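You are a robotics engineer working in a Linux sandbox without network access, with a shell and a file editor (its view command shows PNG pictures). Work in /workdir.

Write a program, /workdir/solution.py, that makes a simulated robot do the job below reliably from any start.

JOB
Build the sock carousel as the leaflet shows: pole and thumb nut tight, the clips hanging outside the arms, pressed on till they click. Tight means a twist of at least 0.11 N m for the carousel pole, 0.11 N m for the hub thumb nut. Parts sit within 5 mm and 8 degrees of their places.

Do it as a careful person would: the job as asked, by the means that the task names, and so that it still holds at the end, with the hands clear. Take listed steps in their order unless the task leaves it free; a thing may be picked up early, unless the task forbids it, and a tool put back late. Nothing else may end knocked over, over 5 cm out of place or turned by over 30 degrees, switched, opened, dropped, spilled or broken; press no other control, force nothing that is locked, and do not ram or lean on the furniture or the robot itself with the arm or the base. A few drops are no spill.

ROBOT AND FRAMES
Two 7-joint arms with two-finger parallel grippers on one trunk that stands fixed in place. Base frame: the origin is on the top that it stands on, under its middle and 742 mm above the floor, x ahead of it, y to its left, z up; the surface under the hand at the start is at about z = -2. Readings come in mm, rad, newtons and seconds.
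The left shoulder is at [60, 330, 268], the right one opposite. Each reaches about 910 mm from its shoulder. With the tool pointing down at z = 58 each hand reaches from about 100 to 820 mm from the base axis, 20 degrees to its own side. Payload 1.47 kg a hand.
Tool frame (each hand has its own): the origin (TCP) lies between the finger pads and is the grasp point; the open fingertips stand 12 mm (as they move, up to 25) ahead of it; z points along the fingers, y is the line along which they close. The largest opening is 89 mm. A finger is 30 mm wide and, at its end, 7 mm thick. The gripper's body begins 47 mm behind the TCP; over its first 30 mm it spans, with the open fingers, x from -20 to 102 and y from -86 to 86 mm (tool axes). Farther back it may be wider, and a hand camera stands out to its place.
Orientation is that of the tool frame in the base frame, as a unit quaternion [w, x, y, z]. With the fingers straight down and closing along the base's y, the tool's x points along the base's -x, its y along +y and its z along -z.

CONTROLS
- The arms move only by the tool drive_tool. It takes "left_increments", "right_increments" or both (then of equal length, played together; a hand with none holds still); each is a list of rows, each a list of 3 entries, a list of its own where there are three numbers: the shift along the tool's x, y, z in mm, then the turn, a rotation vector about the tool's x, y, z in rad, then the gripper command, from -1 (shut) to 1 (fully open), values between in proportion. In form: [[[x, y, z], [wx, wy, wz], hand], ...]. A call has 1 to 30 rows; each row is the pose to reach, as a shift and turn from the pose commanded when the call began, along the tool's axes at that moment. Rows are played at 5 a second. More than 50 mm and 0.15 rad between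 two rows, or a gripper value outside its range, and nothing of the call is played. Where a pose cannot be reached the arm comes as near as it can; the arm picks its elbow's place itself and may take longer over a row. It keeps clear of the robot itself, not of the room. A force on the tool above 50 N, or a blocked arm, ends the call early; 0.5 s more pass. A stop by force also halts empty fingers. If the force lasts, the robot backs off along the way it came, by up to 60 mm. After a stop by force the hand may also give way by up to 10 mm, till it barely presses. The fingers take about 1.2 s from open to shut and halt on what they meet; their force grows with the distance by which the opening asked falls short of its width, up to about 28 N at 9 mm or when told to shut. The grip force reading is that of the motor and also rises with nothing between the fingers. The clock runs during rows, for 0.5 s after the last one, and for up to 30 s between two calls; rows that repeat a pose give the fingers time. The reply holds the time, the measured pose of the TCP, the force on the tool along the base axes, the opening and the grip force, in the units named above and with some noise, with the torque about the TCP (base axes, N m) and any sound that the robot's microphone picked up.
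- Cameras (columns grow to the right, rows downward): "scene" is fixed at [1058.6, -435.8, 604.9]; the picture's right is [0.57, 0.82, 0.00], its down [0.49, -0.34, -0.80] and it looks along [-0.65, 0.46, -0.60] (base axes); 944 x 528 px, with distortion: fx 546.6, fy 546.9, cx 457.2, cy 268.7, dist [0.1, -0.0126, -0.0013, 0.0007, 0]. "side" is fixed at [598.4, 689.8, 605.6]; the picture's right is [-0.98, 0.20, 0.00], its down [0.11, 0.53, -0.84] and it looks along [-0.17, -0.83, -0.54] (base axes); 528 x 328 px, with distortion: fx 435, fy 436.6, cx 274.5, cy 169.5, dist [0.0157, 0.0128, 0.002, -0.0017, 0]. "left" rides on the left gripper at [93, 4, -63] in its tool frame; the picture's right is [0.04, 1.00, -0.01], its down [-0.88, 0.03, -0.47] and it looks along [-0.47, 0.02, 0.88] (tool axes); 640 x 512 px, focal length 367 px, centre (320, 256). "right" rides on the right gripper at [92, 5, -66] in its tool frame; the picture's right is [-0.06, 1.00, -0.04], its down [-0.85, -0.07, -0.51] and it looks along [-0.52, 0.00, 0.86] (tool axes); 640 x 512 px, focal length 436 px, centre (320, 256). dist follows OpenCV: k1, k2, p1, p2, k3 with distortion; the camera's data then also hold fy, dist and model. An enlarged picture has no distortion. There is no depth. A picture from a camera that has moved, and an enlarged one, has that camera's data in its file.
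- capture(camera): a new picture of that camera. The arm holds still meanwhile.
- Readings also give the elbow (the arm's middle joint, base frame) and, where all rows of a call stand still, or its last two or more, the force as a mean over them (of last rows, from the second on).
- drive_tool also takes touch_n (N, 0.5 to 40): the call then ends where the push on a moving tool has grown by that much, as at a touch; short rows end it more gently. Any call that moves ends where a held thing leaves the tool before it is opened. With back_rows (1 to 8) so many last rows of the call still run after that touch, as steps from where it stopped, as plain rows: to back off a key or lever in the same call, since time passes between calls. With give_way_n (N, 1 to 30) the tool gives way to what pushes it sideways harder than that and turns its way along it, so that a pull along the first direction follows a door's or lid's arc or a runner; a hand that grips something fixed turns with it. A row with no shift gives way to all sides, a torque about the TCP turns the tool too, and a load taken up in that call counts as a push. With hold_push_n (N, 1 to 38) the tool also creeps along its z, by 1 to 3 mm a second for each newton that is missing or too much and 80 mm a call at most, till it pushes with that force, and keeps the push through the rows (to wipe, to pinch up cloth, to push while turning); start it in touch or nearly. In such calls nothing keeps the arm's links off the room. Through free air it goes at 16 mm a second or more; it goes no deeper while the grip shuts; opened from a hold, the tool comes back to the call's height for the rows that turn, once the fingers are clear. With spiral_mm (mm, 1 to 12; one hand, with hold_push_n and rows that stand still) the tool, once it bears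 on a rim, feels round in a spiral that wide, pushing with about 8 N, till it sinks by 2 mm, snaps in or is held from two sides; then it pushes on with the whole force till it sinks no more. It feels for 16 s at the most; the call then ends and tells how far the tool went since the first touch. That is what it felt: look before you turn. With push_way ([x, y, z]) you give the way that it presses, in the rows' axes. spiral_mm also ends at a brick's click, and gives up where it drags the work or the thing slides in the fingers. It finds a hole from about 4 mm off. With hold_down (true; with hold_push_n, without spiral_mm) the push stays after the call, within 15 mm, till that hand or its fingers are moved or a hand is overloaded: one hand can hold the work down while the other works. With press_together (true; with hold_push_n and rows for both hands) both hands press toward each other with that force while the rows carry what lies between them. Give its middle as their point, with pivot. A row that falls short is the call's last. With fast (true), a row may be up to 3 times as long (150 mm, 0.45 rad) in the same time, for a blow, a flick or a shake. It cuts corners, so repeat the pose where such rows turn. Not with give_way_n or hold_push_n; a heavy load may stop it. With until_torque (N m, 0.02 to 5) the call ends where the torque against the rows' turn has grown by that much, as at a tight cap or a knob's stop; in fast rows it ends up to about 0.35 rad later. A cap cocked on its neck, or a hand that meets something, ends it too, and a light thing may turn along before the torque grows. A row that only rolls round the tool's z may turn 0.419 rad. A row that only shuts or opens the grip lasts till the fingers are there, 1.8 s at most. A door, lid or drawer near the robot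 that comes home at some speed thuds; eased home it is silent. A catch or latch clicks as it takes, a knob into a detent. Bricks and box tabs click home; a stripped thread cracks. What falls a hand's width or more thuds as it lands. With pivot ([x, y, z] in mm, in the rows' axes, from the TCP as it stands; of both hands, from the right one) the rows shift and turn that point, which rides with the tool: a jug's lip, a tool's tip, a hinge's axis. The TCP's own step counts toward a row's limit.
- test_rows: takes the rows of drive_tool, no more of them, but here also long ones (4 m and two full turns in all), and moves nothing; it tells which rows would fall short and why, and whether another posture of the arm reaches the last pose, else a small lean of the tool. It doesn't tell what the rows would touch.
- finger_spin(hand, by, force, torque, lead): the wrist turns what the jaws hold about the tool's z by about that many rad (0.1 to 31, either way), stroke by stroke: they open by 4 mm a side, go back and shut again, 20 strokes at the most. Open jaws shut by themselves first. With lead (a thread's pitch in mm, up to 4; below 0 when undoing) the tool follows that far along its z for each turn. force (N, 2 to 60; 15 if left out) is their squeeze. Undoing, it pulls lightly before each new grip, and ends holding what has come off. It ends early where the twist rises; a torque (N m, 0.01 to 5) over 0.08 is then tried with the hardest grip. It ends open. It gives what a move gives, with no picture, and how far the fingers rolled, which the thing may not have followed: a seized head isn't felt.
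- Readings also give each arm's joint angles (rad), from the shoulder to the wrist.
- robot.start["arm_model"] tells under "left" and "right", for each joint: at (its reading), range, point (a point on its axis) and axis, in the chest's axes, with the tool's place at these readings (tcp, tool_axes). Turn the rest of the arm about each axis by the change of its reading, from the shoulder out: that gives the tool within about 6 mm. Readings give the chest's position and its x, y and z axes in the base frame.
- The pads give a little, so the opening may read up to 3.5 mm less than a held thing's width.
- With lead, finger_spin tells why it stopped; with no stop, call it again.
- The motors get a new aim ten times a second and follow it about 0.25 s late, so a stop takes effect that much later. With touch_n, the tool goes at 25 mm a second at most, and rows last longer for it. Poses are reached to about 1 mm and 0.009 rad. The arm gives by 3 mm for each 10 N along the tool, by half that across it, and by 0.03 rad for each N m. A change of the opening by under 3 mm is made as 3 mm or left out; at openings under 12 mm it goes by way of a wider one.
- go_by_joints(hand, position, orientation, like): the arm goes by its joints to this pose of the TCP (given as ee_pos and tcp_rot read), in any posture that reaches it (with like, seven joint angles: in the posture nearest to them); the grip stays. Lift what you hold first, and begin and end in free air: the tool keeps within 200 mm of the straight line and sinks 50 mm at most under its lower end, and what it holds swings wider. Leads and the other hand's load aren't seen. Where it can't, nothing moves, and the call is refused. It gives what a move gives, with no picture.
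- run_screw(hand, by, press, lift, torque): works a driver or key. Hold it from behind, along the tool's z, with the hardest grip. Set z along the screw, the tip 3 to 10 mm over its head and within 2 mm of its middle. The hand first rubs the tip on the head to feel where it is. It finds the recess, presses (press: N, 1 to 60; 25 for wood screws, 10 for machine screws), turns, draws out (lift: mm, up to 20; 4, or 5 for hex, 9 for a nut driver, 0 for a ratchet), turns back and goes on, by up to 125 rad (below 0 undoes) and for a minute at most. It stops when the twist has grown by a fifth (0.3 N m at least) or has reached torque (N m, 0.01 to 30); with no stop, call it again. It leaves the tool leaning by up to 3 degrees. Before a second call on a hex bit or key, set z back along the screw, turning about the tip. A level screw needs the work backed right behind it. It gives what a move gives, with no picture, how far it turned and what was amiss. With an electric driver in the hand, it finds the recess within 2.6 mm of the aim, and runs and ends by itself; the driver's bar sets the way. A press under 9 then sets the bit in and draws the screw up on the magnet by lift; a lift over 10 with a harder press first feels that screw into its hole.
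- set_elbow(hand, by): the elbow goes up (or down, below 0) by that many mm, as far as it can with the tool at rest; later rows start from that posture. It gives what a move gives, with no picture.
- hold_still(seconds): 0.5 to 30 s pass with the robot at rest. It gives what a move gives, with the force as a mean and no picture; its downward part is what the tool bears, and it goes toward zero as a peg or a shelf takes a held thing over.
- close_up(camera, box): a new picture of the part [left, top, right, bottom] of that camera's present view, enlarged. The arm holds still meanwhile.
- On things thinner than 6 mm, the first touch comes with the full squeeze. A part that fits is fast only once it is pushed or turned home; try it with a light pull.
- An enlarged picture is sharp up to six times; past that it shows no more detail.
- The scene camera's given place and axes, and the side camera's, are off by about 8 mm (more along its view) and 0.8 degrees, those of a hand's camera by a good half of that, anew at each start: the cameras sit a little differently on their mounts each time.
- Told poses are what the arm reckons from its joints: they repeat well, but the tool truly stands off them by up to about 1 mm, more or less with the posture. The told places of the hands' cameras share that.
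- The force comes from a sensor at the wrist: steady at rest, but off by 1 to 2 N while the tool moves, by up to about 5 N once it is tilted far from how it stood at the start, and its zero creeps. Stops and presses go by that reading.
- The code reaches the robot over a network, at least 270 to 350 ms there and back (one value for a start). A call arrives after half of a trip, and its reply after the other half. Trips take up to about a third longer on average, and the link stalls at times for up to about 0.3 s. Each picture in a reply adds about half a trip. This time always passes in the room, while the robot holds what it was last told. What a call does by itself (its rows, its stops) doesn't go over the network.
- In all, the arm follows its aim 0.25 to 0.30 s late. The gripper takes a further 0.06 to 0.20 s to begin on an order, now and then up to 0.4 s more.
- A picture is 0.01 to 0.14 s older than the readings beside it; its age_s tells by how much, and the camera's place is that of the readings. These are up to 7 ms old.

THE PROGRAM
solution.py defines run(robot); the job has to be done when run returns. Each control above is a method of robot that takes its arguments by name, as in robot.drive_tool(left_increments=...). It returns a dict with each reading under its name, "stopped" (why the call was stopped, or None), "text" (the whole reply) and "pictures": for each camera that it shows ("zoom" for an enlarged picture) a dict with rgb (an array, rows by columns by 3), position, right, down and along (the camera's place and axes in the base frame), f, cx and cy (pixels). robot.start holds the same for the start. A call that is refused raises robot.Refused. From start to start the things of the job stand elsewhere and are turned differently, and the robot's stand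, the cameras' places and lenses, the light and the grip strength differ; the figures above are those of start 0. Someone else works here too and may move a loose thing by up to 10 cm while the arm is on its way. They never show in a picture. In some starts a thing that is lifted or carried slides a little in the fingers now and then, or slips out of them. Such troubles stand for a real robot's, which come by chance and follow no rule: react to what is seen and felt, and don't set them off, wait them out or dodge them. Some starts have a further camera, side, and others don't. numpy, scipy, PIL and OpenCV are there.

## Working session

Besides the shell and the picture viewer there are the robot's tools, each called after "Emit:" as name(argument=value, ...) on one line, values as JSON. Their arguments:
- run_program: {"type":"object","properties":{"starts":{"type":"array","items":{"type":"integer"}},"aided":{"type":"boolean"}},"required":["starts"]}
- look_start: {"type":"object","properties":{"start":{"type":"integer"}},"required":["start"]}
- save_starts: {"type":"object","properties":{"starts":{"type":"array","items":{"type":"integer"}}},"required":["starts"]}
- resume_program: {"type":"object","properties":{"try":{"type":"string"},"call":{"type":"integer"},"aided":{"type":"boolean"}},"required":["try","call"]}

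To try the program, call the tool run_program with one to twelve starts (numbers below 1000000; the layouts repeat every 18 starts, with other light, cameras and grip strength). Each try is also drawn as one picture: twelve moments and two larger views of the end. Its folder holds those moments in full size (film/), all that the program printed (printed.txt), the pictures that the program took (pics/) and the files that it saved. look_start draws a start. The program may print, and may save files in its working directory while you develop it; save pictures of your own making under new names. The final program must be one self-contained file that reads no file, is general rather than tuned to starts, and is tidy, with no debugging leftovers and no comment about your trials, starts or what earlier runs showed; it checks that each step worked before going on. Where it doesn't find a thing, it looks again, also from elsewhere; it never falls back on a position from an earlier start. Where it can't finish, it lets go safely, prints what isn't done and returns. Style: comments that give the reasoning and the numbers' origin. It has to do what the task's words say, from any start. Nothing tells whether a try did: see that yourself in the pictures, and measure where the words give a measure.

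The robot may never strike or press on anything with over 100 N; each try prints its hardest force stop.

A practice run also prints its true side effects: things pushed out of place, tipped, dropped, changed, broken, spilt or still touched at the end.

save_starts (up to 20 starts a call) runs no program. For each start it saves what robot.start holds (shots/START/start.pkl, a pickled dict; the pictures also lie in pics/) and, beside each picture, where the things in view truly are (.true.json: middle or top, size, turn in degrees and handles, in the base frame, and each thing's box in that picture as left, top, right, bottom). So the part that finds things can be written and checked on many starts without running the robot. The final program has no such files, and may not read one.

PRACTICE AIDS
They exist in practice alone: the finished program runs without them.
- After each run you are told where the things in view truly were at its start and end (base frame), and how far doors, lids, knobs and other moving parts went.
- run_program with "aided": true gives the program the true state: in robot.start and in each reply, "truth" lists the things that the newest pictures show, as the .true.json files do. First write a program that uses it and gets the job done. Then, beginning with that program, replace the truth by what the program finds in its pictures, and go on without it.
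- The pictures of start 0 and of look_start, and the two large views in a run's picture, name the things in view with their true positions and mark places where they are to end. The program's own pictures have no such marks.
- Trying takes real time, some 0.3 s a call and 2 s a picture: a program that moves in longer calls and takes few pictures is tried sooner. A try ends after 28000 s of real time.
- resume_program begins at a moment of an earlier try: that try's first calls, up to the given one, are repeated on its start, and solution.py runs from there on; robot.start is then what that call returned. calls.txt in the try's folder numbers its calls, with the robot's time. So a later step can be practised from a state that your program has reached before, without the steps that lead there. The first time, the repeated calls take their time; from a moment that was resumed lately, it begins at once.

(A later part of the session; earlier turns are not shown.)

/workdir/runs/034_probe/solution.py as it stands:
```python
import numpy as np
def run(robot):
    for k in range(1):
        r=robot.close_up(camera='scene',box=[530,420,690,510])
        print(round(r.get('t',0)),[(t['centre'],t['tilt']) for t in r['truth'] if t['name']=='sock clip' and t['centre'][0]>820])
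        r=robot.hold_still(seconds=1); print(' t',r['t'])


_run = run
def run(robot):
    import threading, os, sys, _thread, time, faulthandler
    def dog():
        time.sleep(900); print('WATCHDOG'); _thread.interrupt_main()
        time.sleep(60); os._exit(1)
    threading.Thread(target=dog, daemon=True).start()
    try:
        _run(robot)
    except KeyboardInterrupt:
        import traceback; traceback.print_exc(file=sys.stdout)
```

```bash
cd /workdir && for s in 87 88 89 91 92 93 95 98 99 100 103 104; do echo "== $s"; grep -B1 "steadied" runs/031_start$s/log.txt | grep inspect | cut -c1-75; grep "inspect clip" runs/031_start$s/log.txt | awk '$6>8' | cut -c1-110 | sed 's/^/   later: /'; done; n=$(grep -n "missed the clip" runs/031_start87/log.txt | head -1 | cut -d: -f1); head -$n runs/031_start87/log.txt | tail -190 | grep -v "^    \. " | head -42| cut -c1-150
```

```text
== 87
== 88
== 89
== 91
== 92
inspect clip 3 0.77 moved 2.79 0.03 [651.4 -418.2 38.1] up 0.99 #4 c93 E[0.
== 93
inspect clip 3 0.85 moved 1.93 0.01 [832.6 -339.0 30.8] up 0.99 #4 c93 E[-0
inspect clip 3 0.76 moved 3.11 0.01 [645.5 -350.5 30.9] up 0.99 #6 c116 E[-
   later: inspect clip 3 0.48 moved 49.3 1.40 [834.5 -361.3 14.7] up 0.07 #76 c866 E[-0.5 11.7 -1.3] 86/90 yaw-153
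   later: inspect clip 3 0.75 moved 12.4 0.07 [835.0 -373.1 16.1] up -0.00 #102 c1098 E[-0.  -0.1  0.1] 90/90 yaw-153
== 95
== 98
inspect clip 3 0.85 moved 1.51 0.01 [683.8 -414.8 36.0] up 0.99 #6 c96 E[-1
== 99
== 100
inspect clip 3 0.83 moved 3.93 0.03 [618.8 -65.7 31.6] up 0.99 #4 c94 E[-0.
inspect clip 3 0.82 moved 2.07 0.01 [621.3 -67.7 31.5] up 0.99 #6 c117 E[-0
inspect clip 3 0.80 moved 2.50 0.01 [645.6 -32.7 31.4] up 0.99 #8 c141 E[-0
== 103
inspect clip 3 0.75 moved 1.77 0.01 [722.7 -307.5 33.2] up 0.99 #4 c93 E[-0
inspect clip 3 0.80 moved 2.70 0.00 [830.4 -308.1 33.3] up 0.99 #6 c116 E[-
   later: inspect clip 3 0.73 moved 54.0 1.46 [723.1 -335.4 18.3] up 0.01 #88 c965 E[ 0.1 -0.4 -0.7] 89/90 yaw9
== 104
inspect clip 3 0.78 moved 1.82 0.02 [662.9 -383.2 29.4] up 0.99 #6 c95 E[-0
inspect clip 3 0.78 moved 1.88 0.01 [627.9 -380.9 29.3] up 1.00 #8 c118 E[-
  hold clip 2 1 0.58 58 [-0.5 -0.1 0.3] 0.36 slid 0.58 57 [-0.7 -0.1 0.4] 0.47
  held 0.57 [-0.6 -0.2 0.3] 0.53 #92 c1005 E[ 0.2 -0.5  0.6] 1/1 yaw-14
  refit [-0.0 0.0 0.0] [0.1 0.0 -0.0] (0.59 0.78)
  hold clip 2 1 0.59 57 [0.1 0.1 0.2] 0.28 slid 0.61 54 [-0.0 0.2 0.5] 0.54
  held 0.55 [0.1 0.1 0.3] 0.56 #93 c1008 E[-0.1  0.1  0.3] 1/1 yaw-14
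  try (0 0) H 0.11 of 6.93 [-0.1 -0.2 2.6] at [0.2 -0.1]
  HEARD snap c1021
  on clip H -3.99 [-1.3 1.7 26.1] snap
  refit [-0.1 -0.5 0.0] [-0.0 0.0 -0.0] (0.63 0.66 0.69)
  swing 0.83 0.12 [-0.0 -0.1 0.1]
  swing 0.75 -1.75 [0.0 -0.2 0.3]
  swing 0.76 -0.32 [-0.2 -1.9 -0.0]
  swing 0.83 -1.15 [0.0 -0.0 0.7]
  swing 0.75 0.10 [0.0 -0.1 -0.2]
  swing 0.81 -1.95 [0.0 0.1 0.0]
  seat clip fast 0.74 H -0.02 aside 0.64 angle 1.01 #94 c1030 E[-0.4 -0.2 -0.6] 0/0 yaw-14
== done clip t 1819 real 4315
inspect clip 3 0.70 moved 0.81 0.03 [661.0 -178.1 34.2] up 1.00 #95 c1037 E[-1.  -0.1  0.2] 2/2 yaw-14
seize clip right cost 2.37 grasp [16.0 0.0 27.3] [-0.5 0.0 -0.9] [0.9 0.0 -0.5] w 13.9 tool z [-0.1 0.5 -0.9]
  still there 0.84 121 [0.7 0.3 0.0]
  shut [0.0 0.1 -0.4] gap 14.0 [0.0 -0.2 0.7]
  hold clip 1 0 0.44 46 [-0.1 -0.2 -0.1] 0.03 slid 0.65 27 [-2.4 -0.3 1.8] 0.59
  held 0.44 [-0.1 -0.2 -0.1] 0.03 #96 c1045 E[ 0.3 -0.8  0.4] 2/2 yaw-14
put clip 0.44 tool z [-0.1 0.5 -0.9] q [-0.1 0.2 0.0 1.8 0.5 1.4 1.1]
  refit [0.0 0.0 0.0] [-0.1 0.0 -0.2] (0.67 0.76)
  hold clip 2 1 0.57 44 [-0.2 -0.1 -0.1] 0.20 slid 0.60 40 [-0.7 -0.1 0.2] 0.26
  held 0.52 [-0.2 -0.1 -0.1] 0.44 #97 c1049 E[ 0.5 -0.4  0.2] 0/0 yaw-14
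  refit [0.0 0.0 0.0] [-0.1 0.0 0.0] (0.61 0.77)
  hold clip 2 1 0.56 45 [-0.2 0.4 0.0] 0.32 SLID 0.64 37 [-1.8 0.5 1.9] 0.34
  held 0.61 [-1.8 0.5 1.9] 0.46 #98 c1052 E[-0.8  1.8 -0.6] 1/0 yaw-14
  refit [-0.0 0.0 0.0] [-0.0 0.0 0.0] (0.61 0.77)
  hold clip 2 1 0.67 35 [-0.2 -0.3 -0.2] 0.23 slid 0.67 34 [0.4 -0.3 -0.9] 0.24
  held 0.68 [-0.2 -0.3 -0.3] 0.39 #99 c1055 E[-0.6  1.7 -0.4] 0/0 yaw-14
  try (0 0) H 5.65 of 6.93 [-0.5 -0.1 5.2] at [0.7 0.5]
  refit [-0.0 0.0 -0.0] [-0.0 0.0 0.0] (0.60 0.74)
  hold clip 2 1 0.67 40 [0.2 -0.1 0.2] 0.13 slid 0.62 47 [0.5 -0.1 0.0] 0.26
  held 0.67 [0.2 -0.1 0.3] 0.21 #100 c1066 E[-0.1  2.1  0.1] 0/0 yaw-14
  try (0 0) H 5.33 of 6.93 [0.1 -0.8 5.5] at [0.7 0.2]
  try (1 0) H 5.33 of 6.93 [-0.5 1.2 5.6] at [1.5 0.7]
  try (-1 0) H 5.43 of 6.93 [-1.3 0.0 5.7] at [0.0 0.4]
  refit [0.0 0.0 -0.0] [-0.0 0.0 -0.0] (0.62 0.73)
  hold clip 2 1 0.67 41 [-0.1 0.0 0.0] 0.09 slid 0.71 34 [1.3 -0.0 -2.1] 0.90
```

```bash
cd /workdir && wc -l src/*_*.py && cat mk.sh && cat src/n_build.py
```

```text
    96 src/a_geom.py
   100 src/b_solids.py
   147 src/c_kin.py
    80 src/d_view.py
   199 src/e_fit.py
    67 src/e_spot.py
   163 src/f_parts.py
    48 src/g_scene.py
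   318 src/h_hand.py
   118 src/i_grasp.py
   290 src/j_survey.py
   321 src/k_look.py
   203 src/l_handle.py
   216 src/m_join.py
   149 src/n_build.py
  2515 total
#!/bin/sh
# usage: mk.sh SECONDS files...   (practice build with a wall-clock watchdog)
S=$1; shift
cat "$@" > /workdir/solution.py
cat >> /workdir/solution.py <<EOT


_run = run
def run(robot):
    import threading, os, sys, _thread, time, faulthandler
    def dog():
        time.sleep($S); print('WATCHDOG'); _thread.interrupt_main()
        time.sleep(60); os._exit(1)
    threading.Thread(target=dog, daemon=True).start()
    try:
        _run(robot)
    except KeyboardInterrupt:
        import traceback; traceback.print_exc(file=sys.stdout)
EOT
python3 -m py_compile /workdir/solution.py
# --------------------------------------------------------------------------
# The job.
# --------------------------------------------------------------------------

def stands_safe(scene, clip):
    """Whether a clip lies flat, sits on one of the rail's pegs (38 mm apart),
    or stands on its leg with its head on the rail's edge (at y = -49)."""
    x, y, z = (inv(scene.board) @ clip.T)[:3, 3] / scene.scale
    return z < 36 or -60 < y < -49.5 or (abs(y + 41) < 3 and abs(wrap(x - 130, 38)) < 5)


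def steady(hand, clip):
    """A clip that hangs on the rail beside the pegs creeps off it and topples, right at the
    table's edge. This stands it on its leg, with the last 3.5 mm of its head on the rail."""
    scene = hand.scene
    clip.tries += 1
    inspect(hand, clip)
    if stands_safe(scene, clip):
        return
    x, _, z = (inv(scene.board) @ clip.T)[:3, 3] / scene.scale
    # The leg ends 2 mm over the board, and comes down on it at a lean of 5.5 degrees.
    goal = (scene.board @ shift(*np.multiply((np.clip(x, 120, 330), -52.5, z), scene.scale))
            @ turn(EZ, -90 * DEG) @ turn(EY, 5.5 * DEG))
    solids = scene.solids([clip])
    for batch in batches(clip.kind) if np.all(np.less(apart(clip.T, goal), (20, 0.6))) else ():
        grasps = [station.grasp for station in best_of_each(stations(hand, batch, [goal], solids, 0))]
        for station in stations(hand, grasps, [clip.T], solids, 0)[:1]:
            seize(station, clip)
            for T in (shift(z=3) @ clip.T, shift(z=3) @ goal, goal):
                hand.slide(T @ inv(hand.hold), 3, touch_n=5)
            let_go(hand, "loose")
            inspect(hand, clip)
            note('  steadied', stands_safe(scene, clip), (inv(scene.board) @ clip.T)[:3, 3] / scene.scale)
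            return
    raise Trouble("a clip can't be steadied")


def prepare(hand):
    """Steadies the clips, and brings in what lies at the very end of the arm's reach.
    There the forearm comes in low, and later on the carousel would stand in its way."""
    scene = hand.scene
    for step in range(24):
        busy = [each for each in (hand, hand.other) if each.load is not None]
        missing = [name for name in ("cover", "nut", "clip") if scene.lacks(name) and scene.sought is None]
        shaky = [clip for clip in scene.having("clip") if clip.tries < 2 and not stands_safe(scene, clip)]
        far = [part for name in ("arm", "cover", "nut") for part in scene.having(name)
               if part.tries < 2 and norm((part.middle - hand.chain.shoulder)[:2]) > 780]
        try:
            if busy:
                set_down(busy[0], elsewhere=True)
            elif step > 18 or not (shaky or missing or far):
                return
            elif shaky:
                steady(hand, shaky[0])
            elif missing:
                search(hand, missing[0], False)
            else:
                pick_up(hand, far[0])
        except (Trouble, hand.robot.Refused) as trouble:
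            print(f"Setback: {trouble}.")
    raise Trouble("a part can't be laid down")


def advance(hand, name, setbacks):
    """Takes the next step toward one more fitted part of this kind, from however things stand."""
    scene = hand.scene
    if scene.having(name, "fast"):
        measure_carousel(hand)
    elif scene.having(name, "set"):
        (screw_tight if name in ("pole", "nut") else press_home)(hand, scene.having(name, "set")[0])
    elif hand.load is not None:
        put_on(hand)
    elif hand.other.load is not None:
        hand_over(hand.other, hand)
    elif scene.having(name, "loose") and (scene.sought == name or not scene.lacks(name)):
        pick_up(hand, next_part(hand, name))
    else:
        search(hand, name, setbacks > 2)


def recover(hand):
    """After a setback: looks at the carousel again. A held part that keeps making trouble is laid down, to be taken anew."""
    for each in (hand, hand.other):
        if each.load is not None:
            each.load.tries += 1
            if each.load.tries % 3 == 0:
                set_down(each)
    hand.other.rest()
    measure_carousel(hand)


def add_part(hand, name):
    """Fits one more part of this kind. A part takes about six steps; eight setbacks with one are the limit."""
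    wanted, setbacks, upset = len(hand.scene.having(name, "fitted")) + 1, 0, False
    for _ in range(50):
        try:
            if upset:
                recover(hand)
            else:
                advance(hand, name, setbacks)
            upset = False
        except (Trouble, hand.robot.Refused) as trouble:
            print(f"Setback: {trouble}.")
            setbacks, upset = setbacks + 1, True
            if setbacks > 8:
                raise
        if len(hand.scene.having(name, "fitted")) >= wanted:
            return
    raise Trouble(f"the {name} gets no nearer to its place")


def build(hand):
    scene = hand.scene
    for attempt in range(3):
        try:
            hand = survey(hand)
            measure_carousel(hand)
            break
        except Trouble as trouble:
            print(f"Setback: {trouble}.")
            if attempt == 2:
                raise
    prepare(hand)
    for name in JOINTS:
        while len(scene.having(name, "fitted")) < scene.kinds[name].count:
            add_part(hand, name)
            note('== done', name, CLOCK())
    # Pressing on the arms' ends may have worked a thread loose, and a twist on the nut tries both.
    scene.having("nut")[0].state = "set"
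    add_part(hand, "nut")


def run(robot):
    scene = Scene()
    right, left = Hand(robot, "right", scene), Hand(robot, "left", scene)
    right.other, left.other = left, right
    try:
        build(right)
        print("The carousel is built.")
    except (Trouble, robot.Refused) as trouble:
        counts = {name: scene.kinds[name].count - len(scene.having(name, "fitted")) for name in JOINTS}
        print(f"Not finished: {trouble}. Not fitted:", ", ".join(f"{n} x {name}" for name, n in counts.items() if n))
    for hand in (right, left):
        try:
            if hand.load is not None:
                set_down(hand)
            hand.rest()
        except (Trouble, robot.Refused) as trouble:
            print(f"The {hand.name} hand stays where it is: {trouble}.")
```

```bash
cd /workdir && cat src/m_join.py && cat src/l_handle.py
```

```text
# --------------------------------------------------------------------------
# Putting a part on, and making it fast.
# --------------------------------------------------------------------------

FIRM = 38.0         # N; push fits take up to about 35 N, and the robot stops itself at 50 N
TIGHT = 0.18        # N m; the job's 0.11 with a good margin, far from stripping a thread
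ENOUGH = 0.115      # N m; and the nut's twist later passes through the pole's thread too

# Where to try for the way in, in steps of a joint's capture: along the hand camera's line of sight, which is
# the least sure, and across it. Each row follows a new look, since a miss may move the hub or the part.
TRIES = [[(0, 0)], [(0, 0), (1, 0), (-1, 0)], [(0, 0), (0, 1), (0, -1)], [(1, 1), (-1, -1), (1, -1), (-1, 1)],
         [(2, 0), (-2, 0), (3, 0), (-3, 0)], [(0, 2), (0, -2), (2, 1), (-2, -1), (2, -1), (-2, 1)]]


def clicked(hand):
    return "snap" in hand.heard or "click" in hand.heard


def yielding(hand, lean=0.0):
    """The shift that takes the sideways force off, or all but lean times the push. The base stands loose and
    tips at 3.5 N sideways at the hub's height, and the arm yields about 0.25 mm to a newton."""
    force = hand.force - hand.zero
    return shift(*0.25 * (force + lean * force[2])[:2])


def push(hand, floor, limit, arm=None):
    """Lowers the tool step by step until it bears with limit N, is down to the height floor, or something clicks.
    arm is the pose of the carousel's arm if the push is on its end."""
    start = hand.T
    for _ in range(45):
        load, aside = (hand.force - hand.zero)[2], yielding(hand)
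        note('    .', hand.T[2, 3] - floor, hand.force - hand.zero, (hand.T - start)[:3, 3] @ (np.eye(4) if arm is None else arm)[:3, :2])
        if load > limit or hand.T[2, 3] < floor or clicked(hand):
            return
        if arm is not None:
            # The pin lies 38 mm outside the base's rim and 225 mm over it: a push that leans in by 0.16 points
            # at the rim and can't tip the carousel. Sideways the arm swings in its socket, so keep it straight.
            astray = np.clip((hand.T - start)[:3, 3] @ arm[:3, 1], -1.5, 1.5)
            aside = shift(*-0.2 * astray * arm[:2, 1]) @ yielding(hand, -0.16 * arm[:3, 0])
        # Against something firm the push grows by 1.5 to 3 N for each millimetre.
        down = np.clip((limit - load) / 2 + 0.5, 1.2, 3)
        if hand.slide(shift(z=-down) @ aside @ hand.aim, bearing=True)["stopped"]:
            return


def ease(hand):
    """Takes the push off without leaving the spot."""
    hand.slide(hand.T, 5, bearing=True)


def seated_tool(hand):
    """The tool's pose at which the held part is down on its seat."""
    return levelled(hand.load.parent.T @ hand.load.seat) @ inv(hand.hold)


def arrive(hand):
    """Brings the part high over a free seat. Tells whether it is held so that it can go on one."""
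    scene, part = hand.scene, hand.load
    for _ in range(4):
        found = seat_stations(hand, part, [grasp_now(hand)])
        if not found:
            return False
        note('put', part.kind.name, found[0].cost, 'tool z', found[0].tool[:3, 2], 'q', found[0].q)
        part.parent, part.seat = free_seats(scene, part.kind)[0][found[0].target]
        approach(found[0], shift(z=JOINTS[part.kind.name].entry + HOVER) @ found[0].tool)
        line_up(hand)
        if apart(seated_tool(hand), found[0].tool)[0] < 6:
            return True
    raise Trouble(f"the {part.kind.name} and its seat don't keep still")


def feel_in(hand, tries):
    """Lines the part up close over its seat and lowers it. Where it lands on a rim, it is raised
    and tried a little aside. Tells whether it is in."""
    joint, scale = JOINTS[hand.load.kind.name], hand.scene.scale
    height = joint.entry * scale
    for _ in range(3):
        tool = seated_tool(hand)
        hand.slide(shift(z=height + 6) @ tool, 10)
        line_up(hand)
        if apart(tool, seated_tool(hand))[0] < 2.5:
            break
        # The hub has spun or the part has slid, so the way to the seat may no longer be free.
        if apart(tool, seated_tool(hand))[0] > 10:
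            hand.slide(shift(z=HOVER) @ hand.aim, 10)
            if not arrive(hand):
                raise Trouble(f"the {hand.load.kind.name} can no longer go on")
    tool = seated_tool(hand)
    axes = frame(tool[:3, 3], EZ, (tool @ (hand.mount - hand.hold))[:3, 3])[:3, :2] * joint.capture
    for offset in tries:
        for over in (3.5, 2):
            hand.slide(shift(*axes @ offset + (height + over) * EZ) @ tool)
        hand.tare()
        push(hand, tool[2, 3] + 0.5, joint.feel)
        height = hand.T[2, 3] - tool[2, 3]
        note('  try', offset, 'H', height, 'of', joint.entry * scale, hand.force - hand.zero, 'at', (hand.T - tool)[:3, 3] @ axes / joint.capture)
        if height < joint.inside * scale:
            return True
        ease(hand)
        hand.slide(shift(z=3) @ hand.aim)
    hand.slide(shift(z=joint.entry * scale + 3 - height) @ hand.aim, 10)
    return False


def put_on(hand):
    """Carries the part to a free seat and sets it on; or passes it on, if it isn't held right for that."""
    part, name = hand.load, hand.load.kind.name
    check_hold(hand, [look_at_load(hand)])
    if not arrive(hand):
        return hand_over(hand, hand)
    if not any(feel_in(hand, tries) for tries in TRIES):
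        hand.slide(shift(z=HOVER) @ hand.aim, 10)
        raise Trouble(f"the {name} does not find its way on")
    floor = seated_tool(hand)[2, 3]
    if name == "arm":
        # Half way in, the peg holds the arm; a harder push would swing it in the fingers.
        push(hand, floor + 7, 16)
    if name == "clip":
        # The arm's end gives by 5 mm under the full push.
        push(hand, floor - 8, FIRM - 3, part.parent.T)
    note('  on', name, 'H', hand.T[2, 3] - floor, hand.force - hand.zero, hand.heard)
    ease(hand)
    let_go(hand, "fast" if name in ("hub", "cover") or (name == "clip" and clicked(hand)) else "set")


def from_above(hand, part, T, width, play, rolls):
    """The stations for fingers that point straight down, with their tips at T."""
    grasps = [Grasp(shift(z=tip_reach(width)) @ turn(EX, np.pi) @ turn(EZ, roll * DEG), width, 0) for roll in rolls]
    found = stations(hand, grasps, [T], hand.scene.solids(hand.scene.built()), LIFT, play)
    if not found:
        raise Trouble(f"the hand can't get over the {part.kind.name}")
    return found


def press_home(hand, part):
    """Presses an arm or a clip down with the shut fingers, over its peg or pin."""
    scale, seat = hand.scene.scale, levelled(part.parent.T @ part.seat)
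    if part.kind.name == "arm":
        # 7 mm out from the peg, the 30 mm wide fingers still cover it and miss the spindle.
        station, arm = from_above(hand, part, seat @ shift(7, 0, 10 * scale), 0, 0, (0, 180))[0], None
    else:
        station, arm = from_above(hand, part, seat @ shift(z=13 * scale), 0, 0, (90, 270))[0], seat
    hand.jaws(0)
    approach(station, shift(z=LIFT) @ station.tool)
    for over in (12, 4):
        hand.slide(shift(z=np.clip((part.T - seat)[2, 3], 0, 16) + over) @ station.tool, 15)
    hand.tare()
    push(hand, station.tool[2, 3] - 8, FIRM, arm)
    note('  pressed', part.kind.name, 'H', hand.T[2, 3] - station.tool[2, 3], hand.force - hand.zero, hand.heard)
    firm = clicked(hand) or (hand.force - hand.zero)[2] > FIRM
    ease(hand)
    hand.slide(shift(z=LIFT) @ hand.aim, 15)
    if not firm:
        raise Trouble(f"the fingers missed the {part.kind.name}")
    part.state = "fast"


def screw_tight(hand, part):
    """Takes the pole or the nut from above, runs it down its thread and tightens it."""
    measure_carousel(hand)
    scale, seat = hand.scene.scale, levelled(part.parent.T @ part.seat)
    # The pole is taken by the top 11 mm of its thick part, which keeps the spindle off the palm.
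    width, tips = np.multiply((18, 158.5) if part.kind.name == "pole" else (30, 6), scale)
    found = from_above(hand, part, shift(z=(part.T - seat)[2, 3] + tips) @ seat, width, 24, range(0, 360, 30))
    # The wrist needs room to roll the way that tightens.
    forward = np.sign(hand.chain.axis[6] @ hand.chain.tool[:3, 2])
    station = min(found, key=lambda s: s.cost + abs(s.q[6] * forward + 1.6))
    hand.jaws(station.opening)
    approach(station, shift(z=LIFT + 30) @ station.tool)
    hand.slide(shift(z=15) @ station.tool, 10, touch_n=5)
    hand.slide(station.tool, 5, touch_n=5)
    posture, tight, wandered = hand.q, False, False
    # The nut takes seven turns of its 1.25 mm thread, and one call makes two and a half.
    for _ in range(7 if apart(hand.T, station.tool)[0] < 3 else 0):
        stopped = hand.call("finger_spin", hand=hand.name, by=16, force=20, torque=0.08, lead=1.25)["stopped"]
        note('  spin', stopped, (hand.T - station.tool)[:3, 3], 'dq', *(hand.q - posture)[:6], 'q7', posture[6], hand.q[6])
        hand.take_aim()
        hand.jaws(width + PLAY)
        # Stroke by stroke the elbow may wander toward the furniture; then the hand leaves and comes anew.
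        wandered = np.abs(hand.q - posture)[:4].max() > 0.45
        if stopped and not wandered and not hand.slide(pose(station.tool[:3, :3], hand.T[:3, 3]))["stopped"]:
            tight = tighten(hand, width)
        if tight or wandered or norm((hand.T - station.tool)[:2, 3]) > 4:
            break
    hand.slide(shift(z=LIFT + 30) @ hand.aim, 15)
    if tight:
        part.state = "fast"
    elif not wandered:
        raise Trouble(f"the {part.kind.name} does not come tight")


def tighten(hand, width):
    """Turns on in small steps until the twist, read at rest, is TIGHT, or else for as long as
    the fingers take to slip, as they do on the thin pole. Tells whether the twist was ENOUGH."""
    hand.still(3)
    hand.tare()
    idle, twists = hand.torque[2], []
    hand.jaws(0)
    if hand.gap < width - 4.5:
        hand.jaws(width + PLAY)
        return False
    # By its own weight the base holds little more than the twist that is asked, so press it down.
    push(hand, hand.T[2, 3] - 3, 8)
    for _ in range(18):
        stopped = hand.slide(yielding(hand) @ hand.aim @ turn(EZ, 0.07), bearing=True)["stopped"]
        twists.append(hand.torque[2] - idle)
        # Single readings scatter by 0.03 N m.
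        twist = np.median(twists[-5:])
        if stopped or (twist > TIGHT and len(twists) > 4):
            break
    note('    twist', ' '.join('%.2f' % t for t in twists), hand.force - hand.zero)
    ease(hand)
    hand.jaws(width + PLAY)
    return twist > ENOUGH


# --------------------------------------------------------------------------
# Taking, passing and setting down parts.
# --------------------------------------------------------------------------

def approach(station, T):
    """Travels to the pose T close to a station, in that station's posture."""
    (q,), _ = station.hand.chain.solve(T, [station.q])
    if not station.hand.go(q):
        raise Trouble("there is no free way for the arm")


def grasp_now(hand):
    return Grasp(inv(hand.hold), hand.gap + 1, 0)


def seize(station, part):
    """Shuts the fingers on the part, after a last look that it is still there."""
    hand, shape, tool = station.hand, part.kind.shape, station.tool
    note('seize', part.kind.name, hand.name, 'cost', station.cost, 'grasp', station.grasp.T[:3, 3], station.grasp.T[:3, 2], station.grasp.T[:3, 0], 'w', station.grasp.width, 'tool z', tool[:3, 2])
    # If anything goes wrong here, the next try is made another way.
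    hand.barred.append(tool)
    hand.jaws(station.opening)
    approach(station, tool @ shift(z=-BACK))
    if hand.calibrated:
        view, others = hand.snap(part.middle, shape.size / 2 + 8), hand.scene.solids([part])
        T = fit([view], shape, part.T, 1.5, 0.5, (1, 1, 1, 0.01, 0.01, 0.01), others)
        met, total = edge_counts([view], shape, T, 0.5, others)
        note('  still there', met / total, int(total), (T - part.T)[:3, 3])
        if total > 30 and met / total < 0.7 * part.kind.proof:
            raise Trouble(f"the {part.kind.name} has been moved")
    # The force reading is off by up to 2 N while the tool moves, so 5 N is a real touch.
    if not hand.slide(tool @ shift(z=-15), 10, touch_n=5)["stopped"]:
        hand.slide(tool, 3, touch_n=5)
    short = (inv(hand.T) @ tool)[:3, 3]
    if norm(short) < 2.5:
        hand.jaws(0)
    note('  shut', short, 'gap', hand.gap, hand.force)
    # The pads give by up to 3.5 mm.
    if not station.grasp.width - 4.5 < hand.gap < station.grasp.width + 1.5:
        withdraw(hand, station.opening)
        raise Trouble(f"the fingers did not get the {part.kind.name}")
    hand.load, hand.hold, part.state = part, shift(short[0], 0, short[2]) @ inv(station.grasp.T), "held"
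    hand.barred.pop()


def withdraw(hand, opening):
    hand.jaws(opening)
    hand.slide(hand.aim @ shift(z=-BACK), 12)


def let_go(hand, state):
    hand.release(state)
    withdraw(hand, hand.gap + PLAY + 1)


def seat_stations(hand, part, grasps):
    """The stations for setting the part on a free seat, the best first. It helps
    if a fixed camera sees the seat from another side than the hand's own camera."""
    scene, goals = hand.scene, [shift(z=1) @ T for T in free_seats(hand.scene, part.kind)[1]]

    def rated(station):
        seat = goals[station.target][:3, 3]
        own = unit((station.tool @ hand.mount)[:3, 3] - seat)
        alike = min([own @ unit(watcher.whole.eye - seat) for watcher in scene.watchers] or [0])
        return station._replace(cost=station.cost + 0.3 * max(alike, 0) + 2 * max(alike - 0.8, 0))

    found = stations(hand, grasps, goals, scene.solids([part]), JOINTS[part.kind.name].entry + HOVER)
    return sorted(map(rated, found), key=lambda station: station.cost)


def final_grasps(hand, part):
    """A choice of the grasps with which the hand can set the part on a free seat."""
    found = []
    for batch in batches(part.kind):
        if len(found) < len(batch):
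            found += best_of_each(seat_stations(hand, part, batch))
    return [Grasp(s.grasp.T, s.grasp.width, s.cost) for s in found]


def straight_on(hand, part, play=PLAY):
    """The best station at which the hand can take the part so as to set it on a free seat; or None."""
    solids, found = hand.scene.solids([part]), []
    for batch in batches(part.kind):
        # Even the easiest two stations add about 0.5 to twice the grasp's own cost.
        if found and (2 * batch[0].cost + 0.5 > min(found)[0] or len(found) > 60):
            break
        picks = {id(s.grasp): s for s in stations(hand, batch, part.kind.twins(part.T), solids, LIFT, play)[::-1]}
        for put in best_of_each(seat_stations(hand, part, [s.grasp for s in picks.values()])):
            found.append((picks[id(put.grasp)].cost + put.cost, len(found), picks[id(put.grasp)]))
    return min(found)[2] if found else None


def first_grasp(hand, part):
    """Where to take a loose part. If the builder can't take it straight to its seat, because of how or where
    it lies, it goes by way of the other hand; failing that, it is taken anyhow and laid somewhere better."""
    station = straight_on(hand, part) or straight_on(hand, part, PLAY / 2)
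    if station:
        return station
    kind, solids, finals = part.kind, hand.scene.solids([part]), final_grasps(hand, part)
    # In a tight spot the jaws may come a little askew or aside; they square the part up as they shut.
    place = about(part.T, kind.shape.middle)
    askew = [place(np.array([0, y, z, roll, 0, 0]))
             for y, z in ((0, 0), (3, 0), (-3, 0), (0, 3), (0, -3)) for roll in (0, -0.2, 0.2, -0.4, 0.4)]
    for poses, play in ((kind.twins(part.T), PLAY), (kind.twins(part.T), PLAY / 2), (askew, PLAY)):
        anyhow = []
        for picker in (hand.other, hand):
            picks = best_of_each([s for batch in batches(kind) for s in stations(picker, batch, poses, solids, LIFT, play)])
            for station in picks[::1 + len(picks) // 8]:
                if passing(picker, kind, station.grasp, finals, hand):
                    return station
            anyhow += picks[:1]
        if anyhow:
            return min(anyhow, key=lambda station: station.cost)
    # Next time, be less choosy.
    for each in (hand, hand.other):
        each.barred, each.berth = [], BERTH
    raise Trouble(f"there is no way to take the {kind.name}")


def next_part(hand, name):
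    """The loose part to take next: none that lies under another or has just made trouble, and
    the awkward ones while most seats are free, as long as they can go straight on."""
    def unready(part):
        others = [s for other in hand.scene.parts if other is not part and other.state == "loose" for s in other.solids()]
        return part.tries // 2 + any(overlap(part.kind.shape, shift(z=z) @ part.T, others) > 2 for z in (6, 12, 20, 30))

    loose = hand.scene.having(name, "loose")
    ready = sorted((part for part in loose if unready(part) == min(map(unready, loose))),
                   key=lambda part: (round(part.T[2, 2]), -norm(part.middle - hand.chain.shoulder)))
    return next((part for part in ready if len(ready) > 1 and straight_on(hand, part)), ready[0])


def pick_up(hand, part):
    """Lifts a loose part, and returns the hand that has it."""
    part.tries += 1
    inspect(hand, part)
    station = first_grasp(hand, part)
    hand = station.hand
    hand.other.rest()
    seize(station, part)
    part.taken_from = part.T
    if (hand.slide(raised(hand, hand.aim, LIFT), 10)["stopped"]
            and hand.slide(hand.aim @ shift(z=-BACK), 10, touch_n=8)["stopped"]):
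        hand.barred.append(station.tool)
        hand.slide(station.tool, 5, touch_n=5)
        let_go(hand, "loose")
        raise Trouble(f"the {part.kind.name} is caught on something")
    return hand


def hand_over(giver, builder):
    """Passes the part to the other hand, or where that can't be done, lays it within the reach of both."""
    part = giver.load
    pair = passing(giver, part.kind, grasp_now(giver), final_grasps(builder, part), builder)
    if not pair:
        return set_down(giver, elsewhere=True)
    giver.other.rest()
    approach(pair[0], pair[0].tool)
    if giver is builder:
        check_hold(giver, [look_at_load(giver)])
    part.T = giver.T @ giver.hold
    if giver is not builder:
        inspect(builder, part)
        giver.hold = inv(giver.T) @ part.T
    # If the part sits in the fingers otherwise than was thought, the meeting has to be planned anew.
    if np.any(np.greater(apart(part.T @ pair[1].grasp.T, pair[1].tool), (3.5, 0.12))):
        note('  hand over anew', *apart(part.T @ pair[1].grasp.T, pair[1].tool))
        return None
    seize(pair[1]._replace(tool=part.T @ pair[1].grasp.T), part)
    let_go(giver, "held")
    return giver.rest()


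def clear_spots(hand):
    """Poses for laying the held part on the board or between it and the leaflet: as it lay before, or with
    the fingers pointing down. The best have room all round, also from the carousel, and both hands reach them."""
    scene, part, poses, costs = hand.scene, hand.load, [], []
    for x, y in itertools.product(range(-320, 321, 40), (-5, 30, 65, 95, 215)):
        spot = apply(scene.board, (x, y, 0 if y < 150 else scene.table - scene.board[2, 3]))
        cost = (max(max(norm((spot - each.chain.shoulder)[:2]) for each in (hand, hand.other)) - 620, 0) / 4
                + max(200 - norm(spot - scene.having("base")[0].middle), 0) / 4
                - min([s.distance(spot + 10 * EZ) for s in scene.solids() if s.high[2] > spot[2] + 2] + [70]))
        for (extra, R), angle in itertools.product(((0, part.taken_from), (30, turn(EX, np.pi) @ hand.hold)), range(0, 360, 90)):
            T = shift(*spot) @ turn(EZ, angle * DEG) @ pose(R[:3, :3]) @ shift(*-part.kind.shape.middle)
            poses.append(shift(z=spot[2] - apply(T, part.kind.shape.core)[:, 2].min()) @ T)
            costs.append(cost + extra)
    return [poses[k] for k in np.argsort(costs)]


def set_down(hand, elsewhere=False):
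    """Puts the part back where it came from, or else on a clear spot. A clip would topple off its rail."""
    part, clear = hand.load, clear_spots(hand)
    back = [] if elsewhere or part.kind.name == "clip" else [part.taken_from]
    for some in (back, clear[:12], clear[12:60], clear[60:300]):
        for station in stations(hand, [grasp_now(hand)], [shift(z=4) @ T for T in some], hand.scene.solids(), BACK)[:1]:
            note('set down', part.kind.name, hand.name, station.tool[:3, 3])
            hand.other.rest()
            approach(station, raised(hand, station.tool, BACK))
            hand.slide(shift(z=-8) @ station.tool, 3, touch_n=4)
            return let_go(hand, "loose")
    raise Trouble(f"there is no place for the {part.kind.name}")
```

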